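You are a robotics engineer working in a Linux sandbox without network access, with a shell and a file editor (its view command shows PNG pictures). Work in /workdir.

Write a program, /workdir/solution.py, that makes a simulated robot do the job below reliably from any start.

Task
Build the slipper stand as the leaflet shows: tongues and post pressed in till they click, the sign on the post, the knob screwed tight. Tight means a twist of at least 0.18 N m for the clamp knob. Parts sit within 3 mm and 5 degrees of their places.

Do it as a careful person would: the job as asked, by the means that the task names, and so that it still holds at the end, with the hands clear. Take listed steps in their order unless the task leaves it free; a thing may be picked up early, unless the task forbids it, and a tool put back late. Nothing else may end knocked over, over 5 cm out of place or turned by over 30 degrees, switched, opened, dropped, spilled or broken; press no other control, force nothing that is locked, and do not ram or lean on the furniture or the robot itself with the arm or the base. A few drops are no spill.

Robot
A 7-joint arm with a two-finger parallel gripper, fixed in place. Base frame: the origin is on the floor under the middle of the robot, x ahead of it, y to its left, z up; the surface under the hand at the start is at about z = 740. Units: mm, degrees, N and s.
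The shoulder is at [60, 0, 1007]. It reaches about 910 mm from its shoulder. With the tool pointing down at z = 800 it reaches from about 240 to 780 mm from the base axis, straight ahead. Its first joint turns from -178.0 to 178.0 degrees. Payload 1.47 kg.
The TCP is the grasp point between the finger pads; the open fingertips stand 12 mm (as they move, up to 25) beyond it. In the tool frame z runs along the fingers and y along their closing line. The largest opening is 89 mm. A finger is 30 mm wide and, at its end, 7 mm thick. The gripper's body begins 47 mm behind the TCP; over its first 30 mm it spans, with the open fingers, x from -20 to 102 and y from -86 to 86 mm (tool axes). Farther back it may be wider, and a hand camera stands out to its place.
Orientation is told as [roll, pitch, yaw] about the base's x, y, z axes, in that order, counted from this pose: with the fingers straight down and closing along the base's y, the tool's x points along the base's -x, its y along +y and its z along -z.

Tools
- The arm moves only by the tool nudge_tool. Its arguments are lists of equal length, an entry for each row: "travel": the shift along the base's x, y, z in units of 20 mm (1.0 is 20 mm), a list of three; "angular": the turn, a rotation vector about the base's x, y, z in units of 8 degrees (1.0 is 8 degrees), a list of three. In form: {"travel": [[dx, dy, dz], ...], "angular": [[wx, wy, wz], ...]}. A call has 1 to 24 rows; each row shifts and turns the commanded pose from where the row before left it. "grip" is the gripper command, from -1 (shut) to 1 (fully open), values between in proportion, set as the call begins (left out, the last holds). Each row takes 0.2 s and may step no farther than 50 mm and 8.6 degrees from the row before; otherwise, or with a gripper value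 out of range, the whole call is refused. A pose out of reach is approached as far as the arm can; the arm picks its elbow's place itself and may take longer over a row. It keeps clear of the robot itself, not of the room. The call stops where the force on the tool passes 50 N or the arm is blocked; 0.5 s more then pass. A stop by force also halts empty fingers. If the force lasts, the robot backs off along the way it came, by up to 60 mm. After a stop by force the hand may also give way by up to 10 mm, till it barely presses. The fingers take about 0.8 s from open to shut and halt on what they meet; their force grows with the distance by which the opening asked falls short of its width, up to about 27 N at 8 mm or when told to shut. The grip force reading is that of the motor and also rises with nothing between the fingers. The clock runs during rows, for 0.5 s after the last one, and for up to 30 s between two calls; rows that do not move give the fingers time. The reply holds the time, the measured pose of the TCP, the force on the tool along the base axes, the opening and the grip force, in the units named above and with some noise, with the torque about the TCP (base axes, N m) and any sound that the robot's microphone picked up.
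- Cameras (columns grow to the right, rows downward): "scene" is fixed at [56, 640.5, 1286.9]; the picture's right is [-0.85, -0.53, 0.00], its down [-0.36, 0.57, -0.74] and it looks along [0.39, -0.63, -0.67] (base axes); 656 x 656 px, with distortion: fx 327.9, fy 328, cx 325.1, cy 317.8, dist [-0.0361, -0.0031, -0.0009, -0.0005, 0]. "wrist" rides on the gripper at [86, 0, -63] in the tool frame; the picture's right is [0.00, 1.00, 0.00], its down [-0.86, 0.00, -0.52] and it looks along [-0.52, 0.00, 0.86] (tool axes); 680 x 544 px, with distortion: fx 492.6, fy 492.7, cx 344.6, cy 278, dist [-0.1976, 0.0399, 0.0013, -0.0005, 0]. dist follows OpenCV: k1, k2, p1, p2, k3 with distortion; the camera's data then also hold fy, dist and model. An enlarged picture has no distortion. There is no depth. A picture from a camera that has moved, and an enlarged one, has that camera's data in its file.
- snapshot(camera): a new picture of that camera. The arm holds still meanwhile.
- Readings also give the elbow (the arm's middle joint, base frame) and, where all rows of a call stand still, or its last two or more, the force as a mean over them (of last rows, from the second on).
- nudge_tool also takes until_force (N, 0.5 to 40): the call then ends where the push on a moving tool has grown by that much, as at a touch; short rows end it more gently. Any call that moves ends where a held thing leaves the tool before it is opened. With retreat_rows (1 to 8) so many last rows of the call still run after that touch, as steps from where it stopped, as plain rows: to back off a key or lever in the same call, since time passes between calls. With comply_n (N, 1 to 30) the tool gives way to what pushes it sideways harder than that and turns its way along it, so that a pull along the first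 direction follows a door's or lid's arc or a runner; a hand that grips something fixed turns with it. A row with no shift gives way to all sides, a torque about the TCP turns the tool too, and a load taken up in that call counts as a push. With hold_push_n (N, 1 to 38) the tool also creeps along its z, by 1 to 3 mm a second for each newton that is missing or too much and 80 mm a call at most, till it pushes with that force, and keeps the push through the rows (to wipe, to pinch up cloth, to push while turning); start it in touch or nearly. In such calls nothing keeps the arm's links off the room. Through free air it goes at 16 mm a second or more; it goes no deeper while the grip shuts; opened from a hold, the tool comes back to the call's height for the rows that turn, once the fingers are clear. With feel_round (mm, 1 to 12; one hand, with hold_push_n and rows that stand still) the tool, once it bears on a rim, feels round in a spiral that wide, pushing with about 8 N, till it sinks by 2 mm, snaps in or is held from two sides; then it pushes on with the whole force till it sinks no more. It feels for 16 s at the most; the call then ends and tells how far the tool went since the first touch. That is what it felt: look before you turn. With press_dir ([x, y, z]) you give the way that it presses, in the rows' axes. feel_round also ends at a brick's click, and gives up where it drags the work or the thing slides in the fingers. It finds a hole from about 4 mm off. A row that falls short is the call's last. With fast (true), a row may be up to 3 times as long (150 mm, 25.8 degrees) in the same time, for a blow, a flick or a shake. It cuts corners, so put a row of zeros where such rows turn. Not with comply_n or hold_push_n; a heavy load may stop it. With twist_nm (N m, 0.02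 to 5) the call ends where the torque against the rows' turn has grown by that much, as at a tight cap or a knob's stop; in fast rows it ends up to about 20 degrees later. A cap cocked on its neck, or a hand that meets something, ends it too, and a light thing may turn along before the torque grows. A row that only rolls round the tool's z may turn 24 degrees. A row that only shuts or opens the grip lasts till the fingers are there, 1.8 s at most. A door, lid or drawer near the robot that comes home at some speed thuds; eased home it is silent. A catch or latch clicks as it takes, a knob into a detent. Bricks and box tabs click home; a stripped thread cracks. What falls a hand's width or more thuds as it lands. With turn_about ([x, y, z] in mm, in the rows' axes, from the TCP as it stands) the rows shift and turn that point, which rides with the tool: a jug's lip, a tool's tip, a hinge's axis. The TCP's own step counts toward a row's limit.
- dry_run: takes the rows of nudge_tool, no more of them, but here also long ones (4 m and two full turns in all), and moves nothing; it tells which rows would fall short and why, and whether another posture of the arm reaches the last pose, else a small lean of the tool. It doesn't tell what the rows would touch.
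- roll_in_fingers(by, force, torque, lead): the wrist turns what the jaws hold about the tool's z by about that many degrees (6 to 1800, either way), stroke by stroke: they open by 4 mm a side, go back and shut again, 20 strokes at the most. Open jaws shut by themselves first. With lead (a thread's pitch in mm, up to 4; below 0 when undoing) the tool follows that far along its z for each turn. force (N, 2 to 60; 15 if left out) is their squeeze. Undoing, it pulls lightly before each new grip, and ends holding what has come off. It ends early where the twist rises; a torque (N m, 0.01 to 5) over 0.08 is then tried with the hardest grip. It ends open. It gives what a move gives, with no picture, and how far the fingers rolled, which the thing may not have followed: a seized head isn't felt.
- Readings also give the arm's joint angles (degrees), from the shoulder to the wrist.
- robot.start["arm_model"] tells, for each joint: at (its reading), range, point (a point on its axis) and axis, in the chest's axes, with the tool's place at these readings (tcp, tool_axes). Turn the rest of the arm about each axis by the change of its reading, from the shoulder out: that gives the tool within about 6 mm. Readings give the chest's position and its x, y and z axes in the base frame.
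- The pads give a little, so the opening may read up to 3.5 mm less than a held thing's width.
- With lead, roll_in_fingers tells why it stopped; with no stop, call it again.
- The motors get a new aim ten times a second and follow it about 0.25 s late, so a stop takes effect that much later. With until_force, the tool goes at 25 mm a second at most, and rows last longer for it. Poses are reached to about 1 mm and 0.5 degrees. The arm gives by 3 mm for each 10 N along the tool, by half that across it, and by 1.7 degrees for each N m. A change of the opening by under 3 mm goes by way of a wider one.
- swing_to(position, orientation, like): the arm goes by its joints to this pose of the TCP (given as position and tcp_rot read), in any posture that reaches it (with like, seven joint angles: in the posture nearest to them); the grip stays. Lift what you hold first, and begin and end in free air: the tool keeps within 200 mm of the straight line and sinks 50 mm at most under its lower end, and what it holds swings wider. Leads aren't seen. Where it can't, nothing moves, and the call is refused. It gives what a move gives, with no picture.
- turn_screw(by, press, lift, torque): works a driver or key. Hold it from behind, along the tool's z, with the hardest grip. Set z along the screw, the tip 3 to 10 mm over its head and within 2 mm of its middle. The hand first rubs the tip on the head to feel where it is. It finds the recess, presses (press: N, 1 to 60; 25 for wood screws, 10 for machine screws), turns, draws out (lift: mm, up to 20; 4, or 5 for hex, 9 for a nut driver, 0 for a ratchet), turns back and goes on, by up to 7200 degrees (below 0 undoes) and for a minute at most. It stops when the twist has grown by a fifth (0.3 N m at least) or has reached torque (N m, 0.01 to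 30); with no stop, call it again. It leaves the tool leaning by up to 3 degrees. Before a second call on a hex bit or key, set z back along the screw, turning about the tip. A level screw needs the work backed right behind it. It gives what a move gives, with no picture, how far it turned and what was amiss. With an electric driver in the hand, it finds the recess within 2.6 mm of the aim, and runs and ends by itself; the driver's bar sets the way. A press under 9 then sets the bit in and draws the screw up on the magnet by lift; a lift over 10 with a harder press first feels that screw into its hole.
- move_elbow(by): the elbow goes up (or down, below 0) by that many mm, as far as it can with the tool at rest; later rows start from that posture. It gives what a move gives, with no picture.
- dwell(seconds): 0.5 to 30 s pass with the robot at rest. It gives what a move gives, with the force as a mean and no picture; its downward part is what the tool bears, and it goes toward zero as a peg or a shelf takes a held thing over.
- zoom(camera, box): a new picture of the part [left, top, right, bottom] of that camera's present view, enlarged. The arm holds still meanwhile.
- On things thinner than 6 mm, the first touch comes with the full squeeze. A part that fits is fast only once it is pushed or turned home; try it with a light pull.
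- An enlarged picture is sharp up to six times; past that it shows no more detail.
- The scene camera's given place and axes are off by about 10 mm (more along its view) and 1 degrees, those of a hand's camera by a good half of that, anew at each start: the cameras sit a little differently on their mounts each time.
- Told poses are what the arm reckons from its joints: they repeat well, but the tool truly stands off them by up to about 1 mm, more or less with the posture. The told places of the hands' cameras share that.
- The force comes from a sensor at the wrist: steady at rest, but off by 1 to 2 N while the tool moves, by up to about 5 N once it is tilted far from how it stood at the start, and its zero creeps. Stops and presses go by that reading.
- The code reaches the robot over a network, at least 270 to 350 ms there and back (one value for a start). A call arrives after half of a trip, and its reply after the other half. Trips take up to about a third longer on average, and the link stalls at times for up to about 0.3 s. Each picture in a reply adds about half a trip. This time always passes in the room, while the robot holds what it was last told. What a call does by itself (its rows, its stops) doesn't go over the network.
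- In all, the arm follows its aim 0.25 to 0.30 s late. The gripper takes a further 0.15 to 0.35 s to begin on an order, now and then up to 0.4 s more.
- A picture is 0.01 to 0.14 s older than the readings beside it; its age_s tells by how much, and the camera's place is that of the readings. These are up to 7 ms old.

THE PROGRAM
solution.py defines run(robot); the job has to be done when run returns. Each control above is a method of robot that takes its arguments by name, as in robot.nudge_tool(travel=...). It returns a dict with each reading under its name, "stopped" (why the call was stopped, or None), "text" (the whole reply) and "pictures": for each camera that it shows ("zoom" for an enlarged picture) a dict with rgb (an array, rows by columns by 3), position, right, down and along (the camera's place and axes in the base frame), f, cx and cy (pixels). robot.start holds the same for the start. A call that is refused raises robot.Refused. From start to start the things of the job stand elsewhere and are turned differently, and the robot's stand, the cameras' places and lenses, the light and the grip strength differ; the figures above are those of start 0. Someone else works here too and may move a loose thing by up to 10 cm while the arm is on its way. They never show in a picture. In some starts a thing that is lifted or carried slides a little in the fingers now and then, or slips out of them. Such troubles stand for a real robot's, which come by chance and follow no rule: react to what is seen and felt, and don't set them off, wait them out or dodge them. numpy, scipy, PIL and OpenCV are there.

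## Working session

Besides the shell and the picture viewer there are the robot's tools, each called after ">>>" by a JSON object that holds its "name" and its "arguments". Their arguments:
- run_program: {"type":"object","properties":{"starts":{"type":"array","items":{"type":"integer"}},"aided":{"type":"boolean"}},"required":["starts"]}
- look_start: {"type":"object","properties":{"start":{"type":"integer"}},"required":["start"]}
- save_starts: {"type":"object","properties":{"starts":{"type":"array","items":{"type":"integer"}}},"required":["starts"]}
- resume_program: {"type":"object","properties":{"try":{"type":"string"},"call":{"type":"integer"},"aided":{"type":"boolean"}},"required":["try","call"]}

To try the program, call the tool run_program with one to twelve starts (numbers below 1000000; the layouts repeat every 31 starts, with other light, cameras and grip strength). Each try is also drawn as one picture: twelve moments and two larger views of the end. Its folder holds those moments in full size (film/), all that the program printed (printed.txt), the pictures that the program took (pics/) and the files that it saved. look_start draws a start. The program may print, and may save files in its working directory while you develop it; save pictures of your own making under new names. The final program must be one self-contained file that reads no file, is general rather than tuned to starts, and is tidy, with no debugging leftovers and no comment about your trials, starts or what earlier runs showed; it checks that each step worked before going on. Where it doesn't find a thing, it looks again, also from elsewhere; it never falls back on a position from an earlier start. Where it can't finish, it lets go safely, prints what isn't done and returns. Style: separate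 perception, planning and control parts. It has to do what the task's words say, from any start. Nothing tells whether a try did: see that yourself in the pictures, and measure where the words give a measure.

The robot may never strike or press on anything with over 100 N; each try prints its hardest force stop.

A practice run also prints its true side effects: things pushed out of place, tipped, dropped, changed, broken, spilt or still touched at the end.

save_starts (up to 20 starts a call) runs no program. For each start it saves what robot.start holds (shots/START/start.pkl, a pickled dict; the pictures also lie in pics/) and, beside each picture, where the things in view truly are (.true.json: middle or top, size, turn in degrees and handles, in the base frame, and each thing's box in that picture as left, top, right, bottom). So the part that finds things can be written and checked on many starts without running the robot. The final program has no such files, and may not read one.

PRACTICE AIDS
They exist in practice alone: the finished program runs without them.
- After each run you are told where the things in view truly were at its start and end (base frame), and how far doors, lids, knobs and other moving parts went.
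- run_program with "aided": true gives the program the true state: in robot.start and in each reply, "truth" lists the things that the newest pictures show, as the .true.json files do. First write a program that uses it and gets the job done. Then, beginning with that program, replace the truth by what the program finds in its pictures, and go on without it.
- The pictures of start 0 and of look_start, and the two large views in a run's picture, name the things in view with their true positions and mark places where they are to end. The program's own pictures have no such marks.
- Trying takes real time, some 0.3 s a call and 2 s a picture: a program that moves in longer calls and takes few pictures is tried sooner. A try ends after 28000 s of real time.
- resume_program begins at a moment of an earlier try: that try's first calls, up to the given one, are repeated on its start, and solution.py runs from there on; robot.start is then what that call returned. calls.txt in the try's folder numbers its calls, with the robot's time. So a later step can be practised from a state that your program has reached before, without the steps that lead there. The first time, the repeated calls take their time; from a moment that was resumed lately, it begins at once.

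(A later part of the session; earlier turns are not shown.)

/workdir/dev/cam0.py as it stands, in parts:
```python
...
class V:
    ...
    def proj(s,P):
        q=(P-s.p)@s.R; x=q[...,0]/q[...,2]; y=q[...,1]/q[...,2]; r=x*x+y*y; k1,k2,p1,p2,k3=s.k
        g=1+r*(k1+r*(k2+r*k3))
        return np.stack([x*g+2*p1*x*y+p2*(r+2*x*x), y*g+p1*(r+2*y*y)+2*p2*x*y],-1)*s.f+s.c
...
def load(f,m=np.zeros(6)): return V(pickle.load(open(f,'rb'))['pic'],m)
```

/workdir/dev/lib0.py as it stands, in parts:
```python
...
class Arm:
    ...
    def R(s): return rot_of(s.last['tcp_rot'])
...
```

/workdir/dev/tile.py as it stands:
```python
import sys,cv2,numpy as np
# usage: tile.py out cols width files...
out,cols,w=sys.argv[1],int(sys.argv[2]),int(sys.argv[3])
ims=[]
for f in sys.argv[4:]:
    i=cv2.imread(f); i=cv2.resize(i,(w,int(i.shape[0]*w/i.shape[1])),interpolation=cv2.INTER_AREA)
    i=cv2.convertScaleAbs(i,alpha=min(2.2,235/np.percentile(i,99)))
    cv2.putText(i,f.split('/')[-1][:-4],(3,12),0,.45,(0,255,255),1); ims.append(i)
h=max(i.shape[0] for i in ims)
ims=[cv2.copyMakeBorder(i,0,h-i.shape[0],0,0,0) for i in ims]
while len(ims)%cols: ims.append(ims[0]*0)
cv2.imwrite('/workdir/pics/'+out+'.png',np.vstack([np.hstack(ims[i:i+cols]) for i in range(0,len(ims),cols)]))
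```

>>> {"name": "run_program", "arguments": {"starts": [6], "aided": true}}

```text
start 6: the program ran to its end; ended at 102 s after 59 calls; force stops 0; side effects: none; picture: runs/007_start6/film.png
truly, at the start (base frame, mm): slipper stand base middle [535.0, 26.0, 753.0], turned -180.0 degrees; slipper sign middle [425.0, -123.0, 758.0], turned 160.0 degrees; short tongue middle [640.0, -325.0, 746.0], turned -63.0 degrees; short tongue middle [638.0, 177.0, 746.0], turned -114.0 degrees; long tongue middle [675.0, 285.0, 746.0], turned -87.0 degrees; long tongue middle [650.0, -203.0, 746.0], turned -96.0 degrees; stand post middle [705.0, -22.0, 749.0], turned 178.0 degrees; clamp knob middle [523.0, 259.0, 754.0], turned -93.0 degrees; slipper stand leaflet middle [887.0, -299.0, 873.0], turned -91.0 degrees
truly, at the end (base frame, mm): slipper stand base middle [534.0, 24.0, 753.0], turned -179.0 degrees; slipper sign middle [425.0, -123.0, 758.0], turned 160.0 degrees; short tongue middle [640.0, -325.0, 746.0], turned -63.0 degrees; short tongue middle [638.0, 177.0, 746.0], turned -114.0 degrees; long tongue middle [675.0, 285.0, 746.0], turned -87.0 degrees; long tongue middle [469.0, -19.0, 840.0], turned -179.0 degrees; stand post middle [705.0, -22.0, 749.0], turned 178.0 degrees; clamp knob middle [523.0, 259.0, 754.0], turned -93.0 degrees; small nine tile middle [500.0, 355.0, 749.0], turned -78.0 degrees; small two tile middle [575.0, 355.0, 749.0], turned -65.0 degrees; small zero tile middle [500.0, 430.0, 749.0], turned -155.0 degrees
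0 | grasp_force: 21.6
rel [0, 0, -1] t: 85.7 | position: [468.9, -0.5, 874.0] | tcp_rot: [-0.1, -43.7, -89.5] | force: [-2.7, -1.1, 16.7] | moment: [-0.43, 0.13, -0.03] | gripper_width: 52.0 | grasp_force: 21.7
rel [0, 0, -1] t: 86.8 | position: [469.1, -0.6, 873.2] | tcp_rot: [0.1, -43.9, -89.7] | force: [-1.9, -2.2, 17.4] | moment: [-0.49, 0.08, 0.01] | gripper_width: 52.0 | grasp_force: 21.8
rel [0, 0, -1] t: 88.0 | position: [469.2, -0.5, 872.4] | tcp_rot: [-0.1, -43.8, -89.5] | force: [-2.9, -1.2, 17.7] | moment: [-0.38, 0.13, -0.02] | gripper_width: 52.0 | grasp_force: 21.6
rel [0, 0, -1] t: 89.1 | position: [469.0, -0.6, 871.3] | tcp_rot: [-0.1, -43.8, -89.5] | force: [-2.7, -1.1, 16.8] | moment: [-0.38, 0.14, 0.0] | gripper_width: 52.0 | grasp_force: 21.9
rel [0, 0, -1] t: 90.2 | position: [469.1, -0.5, 870.4] | tcp_rot: [-0.1, -43.8, -89.5] | force: [-2.7, -1.1, 16.9] | moment: [-0.38, 0.13, 0.01] | gripper_width: 52.0 | grasp_force: 22.1
rel [0, 0, -1] t: 91.3 | position: [469.0, -0.3, 869.4] | tcp_rot: [0.0, -43.8, -89.5] | force: [-2.5, -0.9, 17.0] | moment: [-0.41, 0.15, -0.02] | gripper_width: 52.0 | grasp_force: 22.0
rel [0, 0, -1] t: 92.4 | position: [469.0, -0.5, 868.3] | tcp_rot: [0.0, -43.8, -89.6] | force: [-2.6, -0.9, 17.1] | moment: [-0.4, 0.11, -0.01] | gripper_width: 52.0 | grasp_force: 21.6
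rel [0, 0, -1] t: 93.6 | position: [469.0, -0.2, 867.5] | tcp_rot: [0.0, -43.8, -89.6] | force: [-3.0, -0.9, 17.0] | moment: [-0.4, 0.06, 0.02] | gripper_width: 52.0 | grasp_force: 22.2
rel [0, 0, -1] t: 94.7 | position: [469.2, -0.1, 866.4] | tcp_rot: [0.0, -43.9, -89.6] | force: [-3.0, -0.8, 16.8] | moment: [-0.42, 0.04, 0.03] | gripper_width: 52.0 | grasp_force: 21.7
rel [0, 0, -1] t: 95.9 | position: [469.0, -0.1, 865.0] | tcp_rot: [0.0, -43.9, -89.6] | force: [-2.7, -0.8, 17.2] | moment: [-0.4, 0.04, 0.01] | gripper_width: 52.0 | grasp_force: 22.0
  TRUTH [([675.0, 285.0, 746.0], -87.0, 90), ([469.0, -19.0, 840.0], -179.0, 0)]
rel [0, 0, 4] t: 98.3 | position: [468.9, -0.1, 865.0] | tcp_rot: [0.0, -43.7, -89.6] | force: [0.6, -0.3, 7.8] | moment: [-0.28, -0.06, -0.04] | gripper_width: 52.0 | grasp_force: 22.0
grip t: 100.2 | position: [468.9, -0.1, 865.0] | tcp_rot: [0.0, -43.7, -89.6] | force: [0.3, -0.5, -1.2] | mean force: [0.43, -0.72, -0.96] | moment: [-0.06, 0.01, -0.02] | gripper_width: 72.3 | grasp_force: 0.0
  TRUTH [([675.0, 285.0, 746.0], -87.0, 90), ([469.0, -19.0, 840.0], -179.0, 0)]
  TRUTH [([534.0, 24.0, 753.0], -179.0, 0)]
```

```bash
cd /workdir/runs/007_start6; sed -e 's/| gripper_width/w/; s/| grasp_force/f/; s/position: //; s/tcp_rot: //; s/| mean force[^|]*//' printed.txt | head -42 | cut -c1-420; python3 ../../dev/tile.py a 3 520 held0.png pre.png gripped.png lifted.png hover.png s_hover.png touch.png felt.png pressed.png
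```

```text
plan [-18.  41.  -0.  72.   0.  67. -12.] 22 min z 883.0
dry every row is in reach
swing [ 681.3 -206.3  883.3] t: 5.6 | [681.6, -206.6, 884.0] | [0.2, -0.1, 173.9] | force: [0.5, -0.1, 0.5] | moment: [0.01, 0.05, 0.0] w: 88.8 f: 0.0 [-23.7, 41.7, 8.2, 71.3, -6.1, 67.5, -9.1]
grip t: 7.3 | [681.1, -206.8, 883.3] | [0.2, -0.1, 173.8] | force: [0.0, 0.0, -0.1] | moment: [0.01, 0.0, -0.01] w: 72.0 f: 0.1
go [ 681.3 -206.3  778.3] t: 8.9 | [681.3, -206.1, 778.3] | [-0.2, -0.2, 174.2] | force: [-0.1, 0.1, -0.2] | moment: [-0.02, -0.01, -0.01] w: 72.0 f: 0.1
go [ 681.3 -206.3  763.3] t: 10.5 | [681.5, -205.9, 763.0] | [-0.2, -0.1, 174.2] | force: [0.1, 0.0, -0.1] | moment: [0.01, 0.02, 0.0] w: 72.0 f: 0.0
grip t: 12.8 | [681.4, -206.1, 763.2] | [-0.1, 0.0, 174.2] | force: [0.4, -0.3, -0.1] | moment: [0.05, 0.0, 0.01] w: 52.0 f: 21.8
go [ 681.3 -206.3  863.3] t: 14.2 | [681.0, -205.8, 863.5] | [0.0, 0.1, 173.7] | force: [0.2, 0.3, -1.1] | moment: [-0.03, 0.03, -0.01] w: 52.0 f: 22.2
plan [ -25.   36.  -17.   85. -169.  -60.  -15.] 28 min z 858.0
dry every row is in reach
swing [ 442.7 -274.2  863.3] t: 20.3 | [589.6, -245.2, 867.5] | [18.6, -18.8, -45.4] | force: [0.4, -0.6, -0.5] | moment: [0.06, 0.1, 0.03] w: 52.0 f: 22.2 [-6.9, 42.9, -42.6, 86.3, -120.7, -51.6, -29.3]
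swing [ 442.7 -274.2  863.3] t: 22.0 | [443.4, -274.7, 863.3] | [0.1, 0.1, -30.0] | force: [0.4, 0.2, -0.3] | moment: [0.0, 0.08, 0.0] w: 52.0 f: 22.2 [-5.0, 44.8, -51.4, 87.2, -142.9, -66.3, -33.6]
go [ 442.7 -274.2  771.3] t: 24.1 | [443.3, -274.3, 770.8] | [0.0, 0.0, -30.0] | force: [0.0, 0.0, -0.2] | moment: [0.0, 0.01, 0.0] w: 52.0 f: 21.9
go [ 442.7 -274.2  761.3] t: 26.1 | [441.8, -274.7, 763.1] | [-0.1, 0.0, -30.0] | force: [-0.1, -0.4, -0.1] | moment: [0.04, 0.01, 0.01] w: 52.0 f: 22.1 | stopped in row 4: the force on the tool changed by as much as was asked; the commanded pose now lies on the row's line, as far along as the tool got
grip t: 27.8 | [442.3, -274.0, 763.2] | [-0.1, 0.0, -30.0] | force: [0.2, 0.0, 0.1] | moment: [-0.02, 0.03, 0.0] w: 72.3 f: 0.1
go [ 442.7 -274.2  843.3] t: 29.1 | [442.1, -274.6, 843.4] | [-0.1, -0.1, -30.0] | force: [0.1, -0.5, -0.4] | moment: [0.06, 0.02, 0.0] w: 72.0 f: 0.1
  TRUTH [([675.0, 285.0, 746.0], -87.0, 90), ([468.0, -290.0, 746.0], 60.0, 90)]
plan [-43.  11.   1. 161. -14. -40.   2.] 26 min z 832.0
dry every row is in reach
swing [ 437.  -270.9  847. ] t: 35.8 | [474.7, -268.3, 863.3] | [9.2, 51.5, 167.7] | force: [0.8, -0.7, -0.4] | moment: [0.04, 0.04, 0.04] w: 72.3 f: 0.0 [-15.6, 16.5, -29.3, 154.3, -29.8, -45.3, 8.7]
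swing [ 437.  -270.9  847. ] t: 37.1 | [436.9, -270.6, 846.6] | [0.3, 48.0, 150.1] | force: [0.6, -0.5, -0.3] | moment: [0.03, 0.02, 0.01] w: 72.0 f: 0.1 [-14.3, 13.2, -29.9, 160.1, -21.6, -42.0, 12.1]
go [ 437.  -270.9  782. ] t: 38.9 | [437.4, -271.2, 782.2] | [0.1, 48.2, 150.0] | force: [0.9, -0.3, 0.1] | moment: [0.05, 0.05, 0.0] w: 72.3 f: 0.0
go [ 437.  -270.9  767. ] t: 40.6 | [437.0, -271.2, 766.9] | [-0.3, 47.8, 149.7] | force: [0.6, -0.7, -0.5] | moment: [0.04, 0.0, 0.04] w: 72.3 f: 0.0
grip t: 42.8 | [436.8, -271.1, 767.0] | [-0.3, 47.8, 149.7] | force: [0.9, -0.6, -0.1] | moment: [0.05, 0.06, 0.01] w: 52.0 f: 21.7
go [ 437.  -270.9  887. ] t: 45.6 | [438.1, -271.0, 887.8] | [0.0, 48.1, 150.0] | force: [0.6, -0.7, -0.9] | moment: [0.06, 0.05, 0.03] w: 52.0 f: 21.3
plan [ 21.  -4.   1. 122. -39.  82. -56.] 20 min z 861.0
dry every row is in reach
swing [468.7   5.2 998.3] t: 51.5 | [468.5, 4.8, 997.2] | [-0.2, -42.1, -89.5] | force: [0.2, -0.3, -1.7] | moment: [-0.06, 0.02, -0.03] w: 52.0 f: 21.6 [20.4, -3.8, 1.4, 122.0, -38.9, 82.3, -56.0]
go [468.7   5.2 902.3] t: 53.3 | [468.5, 5.1, 902.4] | [0.0, -42.1, -89.2] | force: [0.2, -0.4, -1.8] | moment: [-0.07, 0.01, -0.01] w: 52.0 f: 21.5
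rel [0, 0, 0] t: 54.8 | [468.5, 5.1, 902.6] | [0.0, -42.1, -89.2] | force: [0.6, -0.4, -1.7] | moment: [-0.03, 0.05, -0.05] w: 52.0 f: 21.4
go [468.7   5.2 902.3] t: 56.6 | [468.6, 5.1, 902.5] | [0.0, -42.0, -89.7] | force: [0.3, -0.3, -1.7] | moment: [-0.06, 0.02, -0.02] w: 52.0 f: 21.5
  TRUTH [([675.0, 285.0, 746.0], -87.0, 90), ([469.0, -16.0, 865.0], -179.0, 0)]
rel [0, 0, -26] t: 61.8 | [469.6, 4.1, 878.2] | [-0.4, -41.7, -89.5] | force: [3.2, -2.7, -2.8] | moment: [0.11, 0.02, -0.06] w: 52.0 f: 21.6 | heard: snap | stopped in row 13: the force on the tool changed by as much as was asked; the commanded pose now lies on the row's line, as far along as the tool got
rel [0, 0, 0] t: 79.9 | [468.8, -0.6, 874.5] | [-0.5, -43.2, -89.2] | force: [2.0, -1.2, 5.3] | moment: [-0.24, 0.03, 0.41] w: 52.0 f: 21.8 | the tool went since the first touch: [-0.5, -4.9, -3.7]
rel [0, 0, -1] t: 81.5 | [468.8, -0.6, 874.4] | [-0.5, -43.3, -89.3] | force: [0.9, -0.8, 7.8] | moment: [-0.18, 0.16, -0.03] w: 52.0 f: 21.9
rel [0, 0, -1] t: 82.6 | [468.9, -0.5, 874.4] | [-0.5, -43.4, -89.3] | force: [-2.0, -1.6, 11.0] | moment: [-0.23, 0.15, 0.01] w: 52.0 f: 22.2
rel [0, 0, -1] t: 83.6 | [468.8, -0.5, 874.3] | [-0.4, -43.5, -89.3] | force: [-1.0, -1.0, 12.5] | moment: [-0.28, 0.14, -0.02] w: 52.0 f: 21.2
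rel [0, 0, -1] t: 84.7 | [468.9, -0.5, 874.2] | [-0.2, -43.6, -89.4] | force: [-1.7, -1.3, 14.7] | moment: [-0.31, 0.15, -0.04] w: 52.0 f: 21.6
rel [0, 0, -1] t: 85.7 | [468.9, -0.5, 874.0] | [-0.1, -43.7, -89.5] | force: [-2.7, -1.1, 16.7] | moment: [-0.43, 0.13, -0.03] w: 52.0 f: 21.7
rel [0, 0, -1] t: 86.8 | [469.1, -0.6, 873.2] | [0.1, -43.9, -89.7] | force: [-1.9, -2.2, 17.4] | moment: [-0.49, 0.08, 0.01] w: 52.0 f: 21.8
rel [0, 0, -1] t: 88.0 | [469.2, -0.5, 872.4] | [-0.1, -43.8, -89.5] | force: [-2.9, -1.2, 17.7] | moment: [-0.38, 0.13, -0.02] w: 52.0 f: 21.6
rel [0, 0, -1] t: 89.1 | [469.0, -0.6, 871.3] | [-0.1, -43.8, -89.5] | force: [-2.7, -1.1, 16.8] | moment: [-0.38, 0.14, 0.0] w: 52.0 f: 21.9
```

View /workdir/pics/a.png

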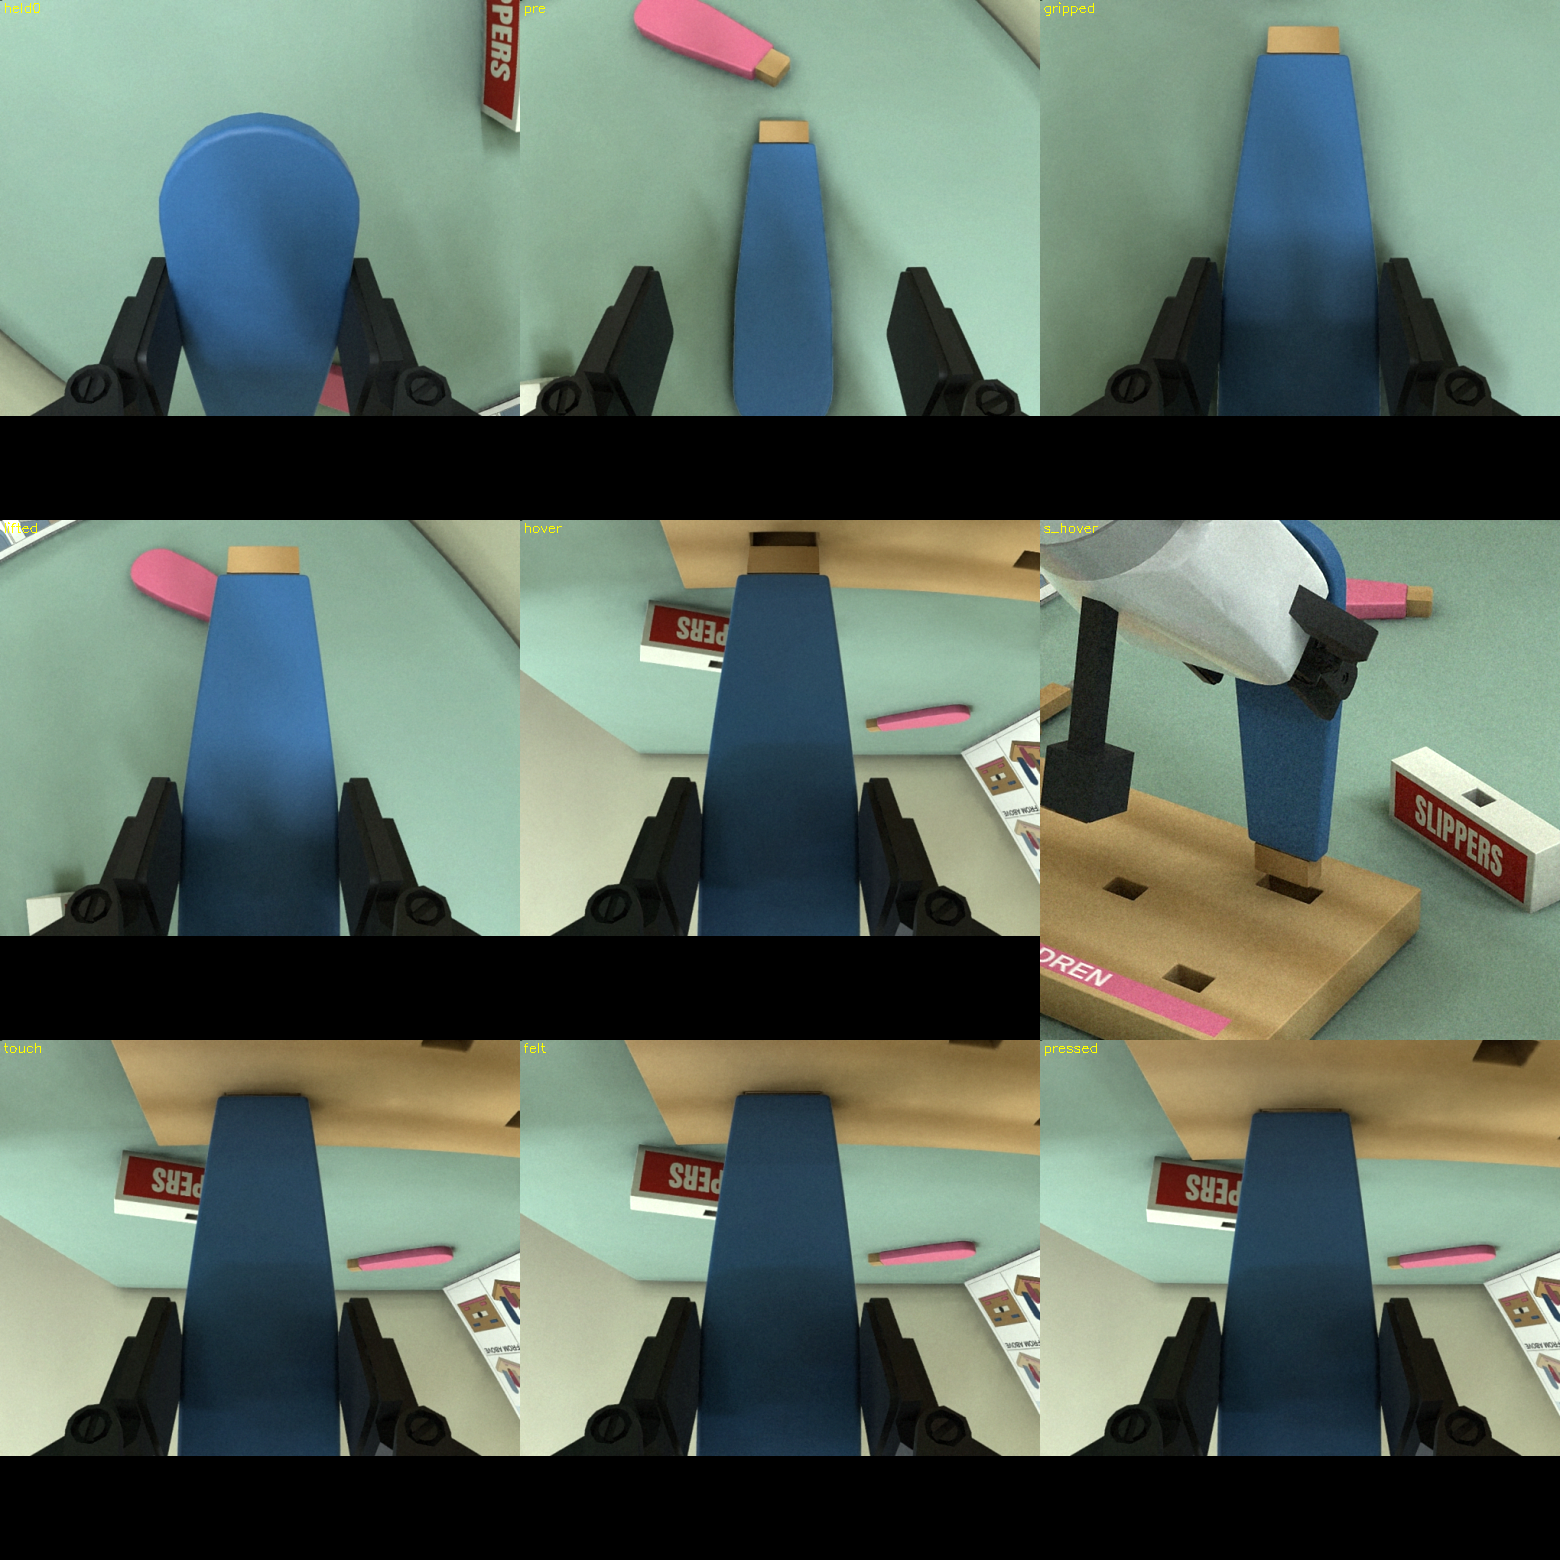

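```bash
cd /workdir
cat > dev/col.py <<'EOF'
import sys,json; sys.path.insert(0,'dev')
from cam0 import *
np.set_printoptions(suppress=True,precision=2,linewidth=200)
rows={}
for s in range(31):
    st=pickle.load(open(f'shots/{s}/start.pkl','rb')); v=V(st['pictures']['wrist'])
    T=json.load(open(f'shots/{s}/pics/000_wrist.true.json'))['things']
    im=cv2.GaussianBlur(v.img,(0,0),1.5)+1; ch=np.log(im[...,[0,2]]/im[...,1:2])
    H,e1,e2=np.histogram2d(ch[:350,:,0].ravel(),ch[:350,:,1].ravel(),bins=100,range=[[-1,1],[-1,1]]); i,j=np.unravel_index(cv2.GaussianBlur(H,(0,0),1).argmax(),H.shape)
    t=np.array([e1[i],e2[j]])+.01; m=np.linalg.norm(ch-t,axis=2)<.06; L=np.median(im[m][:,1])
    rows.setdefault('table',[]).append([*t,L,np.std((v.img-im)[m][:,1])])
    for x in T:
        c=np.array(x['centre'][:2]+[x['foot_top_z'][1]]); a=np.radians(x['yaw'])
        if 'base' in x['name'] or 'sign' in x['name']: c[:2]+=35*np.array([np.cos(a),np.sin(a)])
        if (c-v.p)@v.R[:,2]<50: continue
        q=(c-v.p)@v.R
        if np.hypot(q[0],q[1])/q[2]>1: continue
        u=v.proj(c).round().astype(int)
        if 10<u[0]<670 and 10<u[1]<(340 if abs(u[0]-340)>150 else 530) and 'tile' not in x['name']:
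            rows.setdefault(x['name'],[]).append([*(ch[u[1],u[0]]-t),im[u[1],u[0]].mean()/L,0])
for k,r in rows.items():
    r=np.array(r); print(k,len(r),'min',r.min(0),'med',np.median(r,0),'max',r.max(0))
EOF
python3 dev/col.py; python3 dev/tile.py a 5 380 $(for s in 2 3 4 5 8 9 11 12 14 17 19 24 25 27 28; do echo shots/$s/pics/000_wrist.png; done)
```

```text
table 31 min [-0.27 -0.17 62.61  0.9 ] med [-0.19 -0.07 80.27  1.59] max [-0.13 -0.01 99.91  2.36]
short tongue 32 min [0.81 0.25 0.71 0.  ] med [0.84 0.3  0.87 0.  ] max [0.87 0.34 1.01 0.  ]
long tongue 29 min [-0.39  0.41  0.52  0.  ] med [-0.33  0.45  0.61  0.  ] max [-0.28  0.49  0.75  0.  ]
clamp knob 14 min [ 0.05 -0.04  0.26  0.  ] med [0.2  0.01 0.31 0.  ] max [0.23 0.07 0.66 0.  ]
slipper stand base 17 min [ 0.36 -0.39  0.73  0.  ] med [ 0.4  -0.34  0.87  0.  ] max [ 0.41 -0.23  1.07  0.  ]
slipper sign 17 min [ 0.16 -0.02  1.01  0.  ] med [0.17 0.03 1.35 0.  ] max [0.19 0.06 1.58 0.  ]
stand post 11 min [ 0.02 -0.31  0.75  0.  ] med [ 0.37 -0.28  0.91  0.  ] max [ 0.39 -0.05  0.98  0.  ]
```

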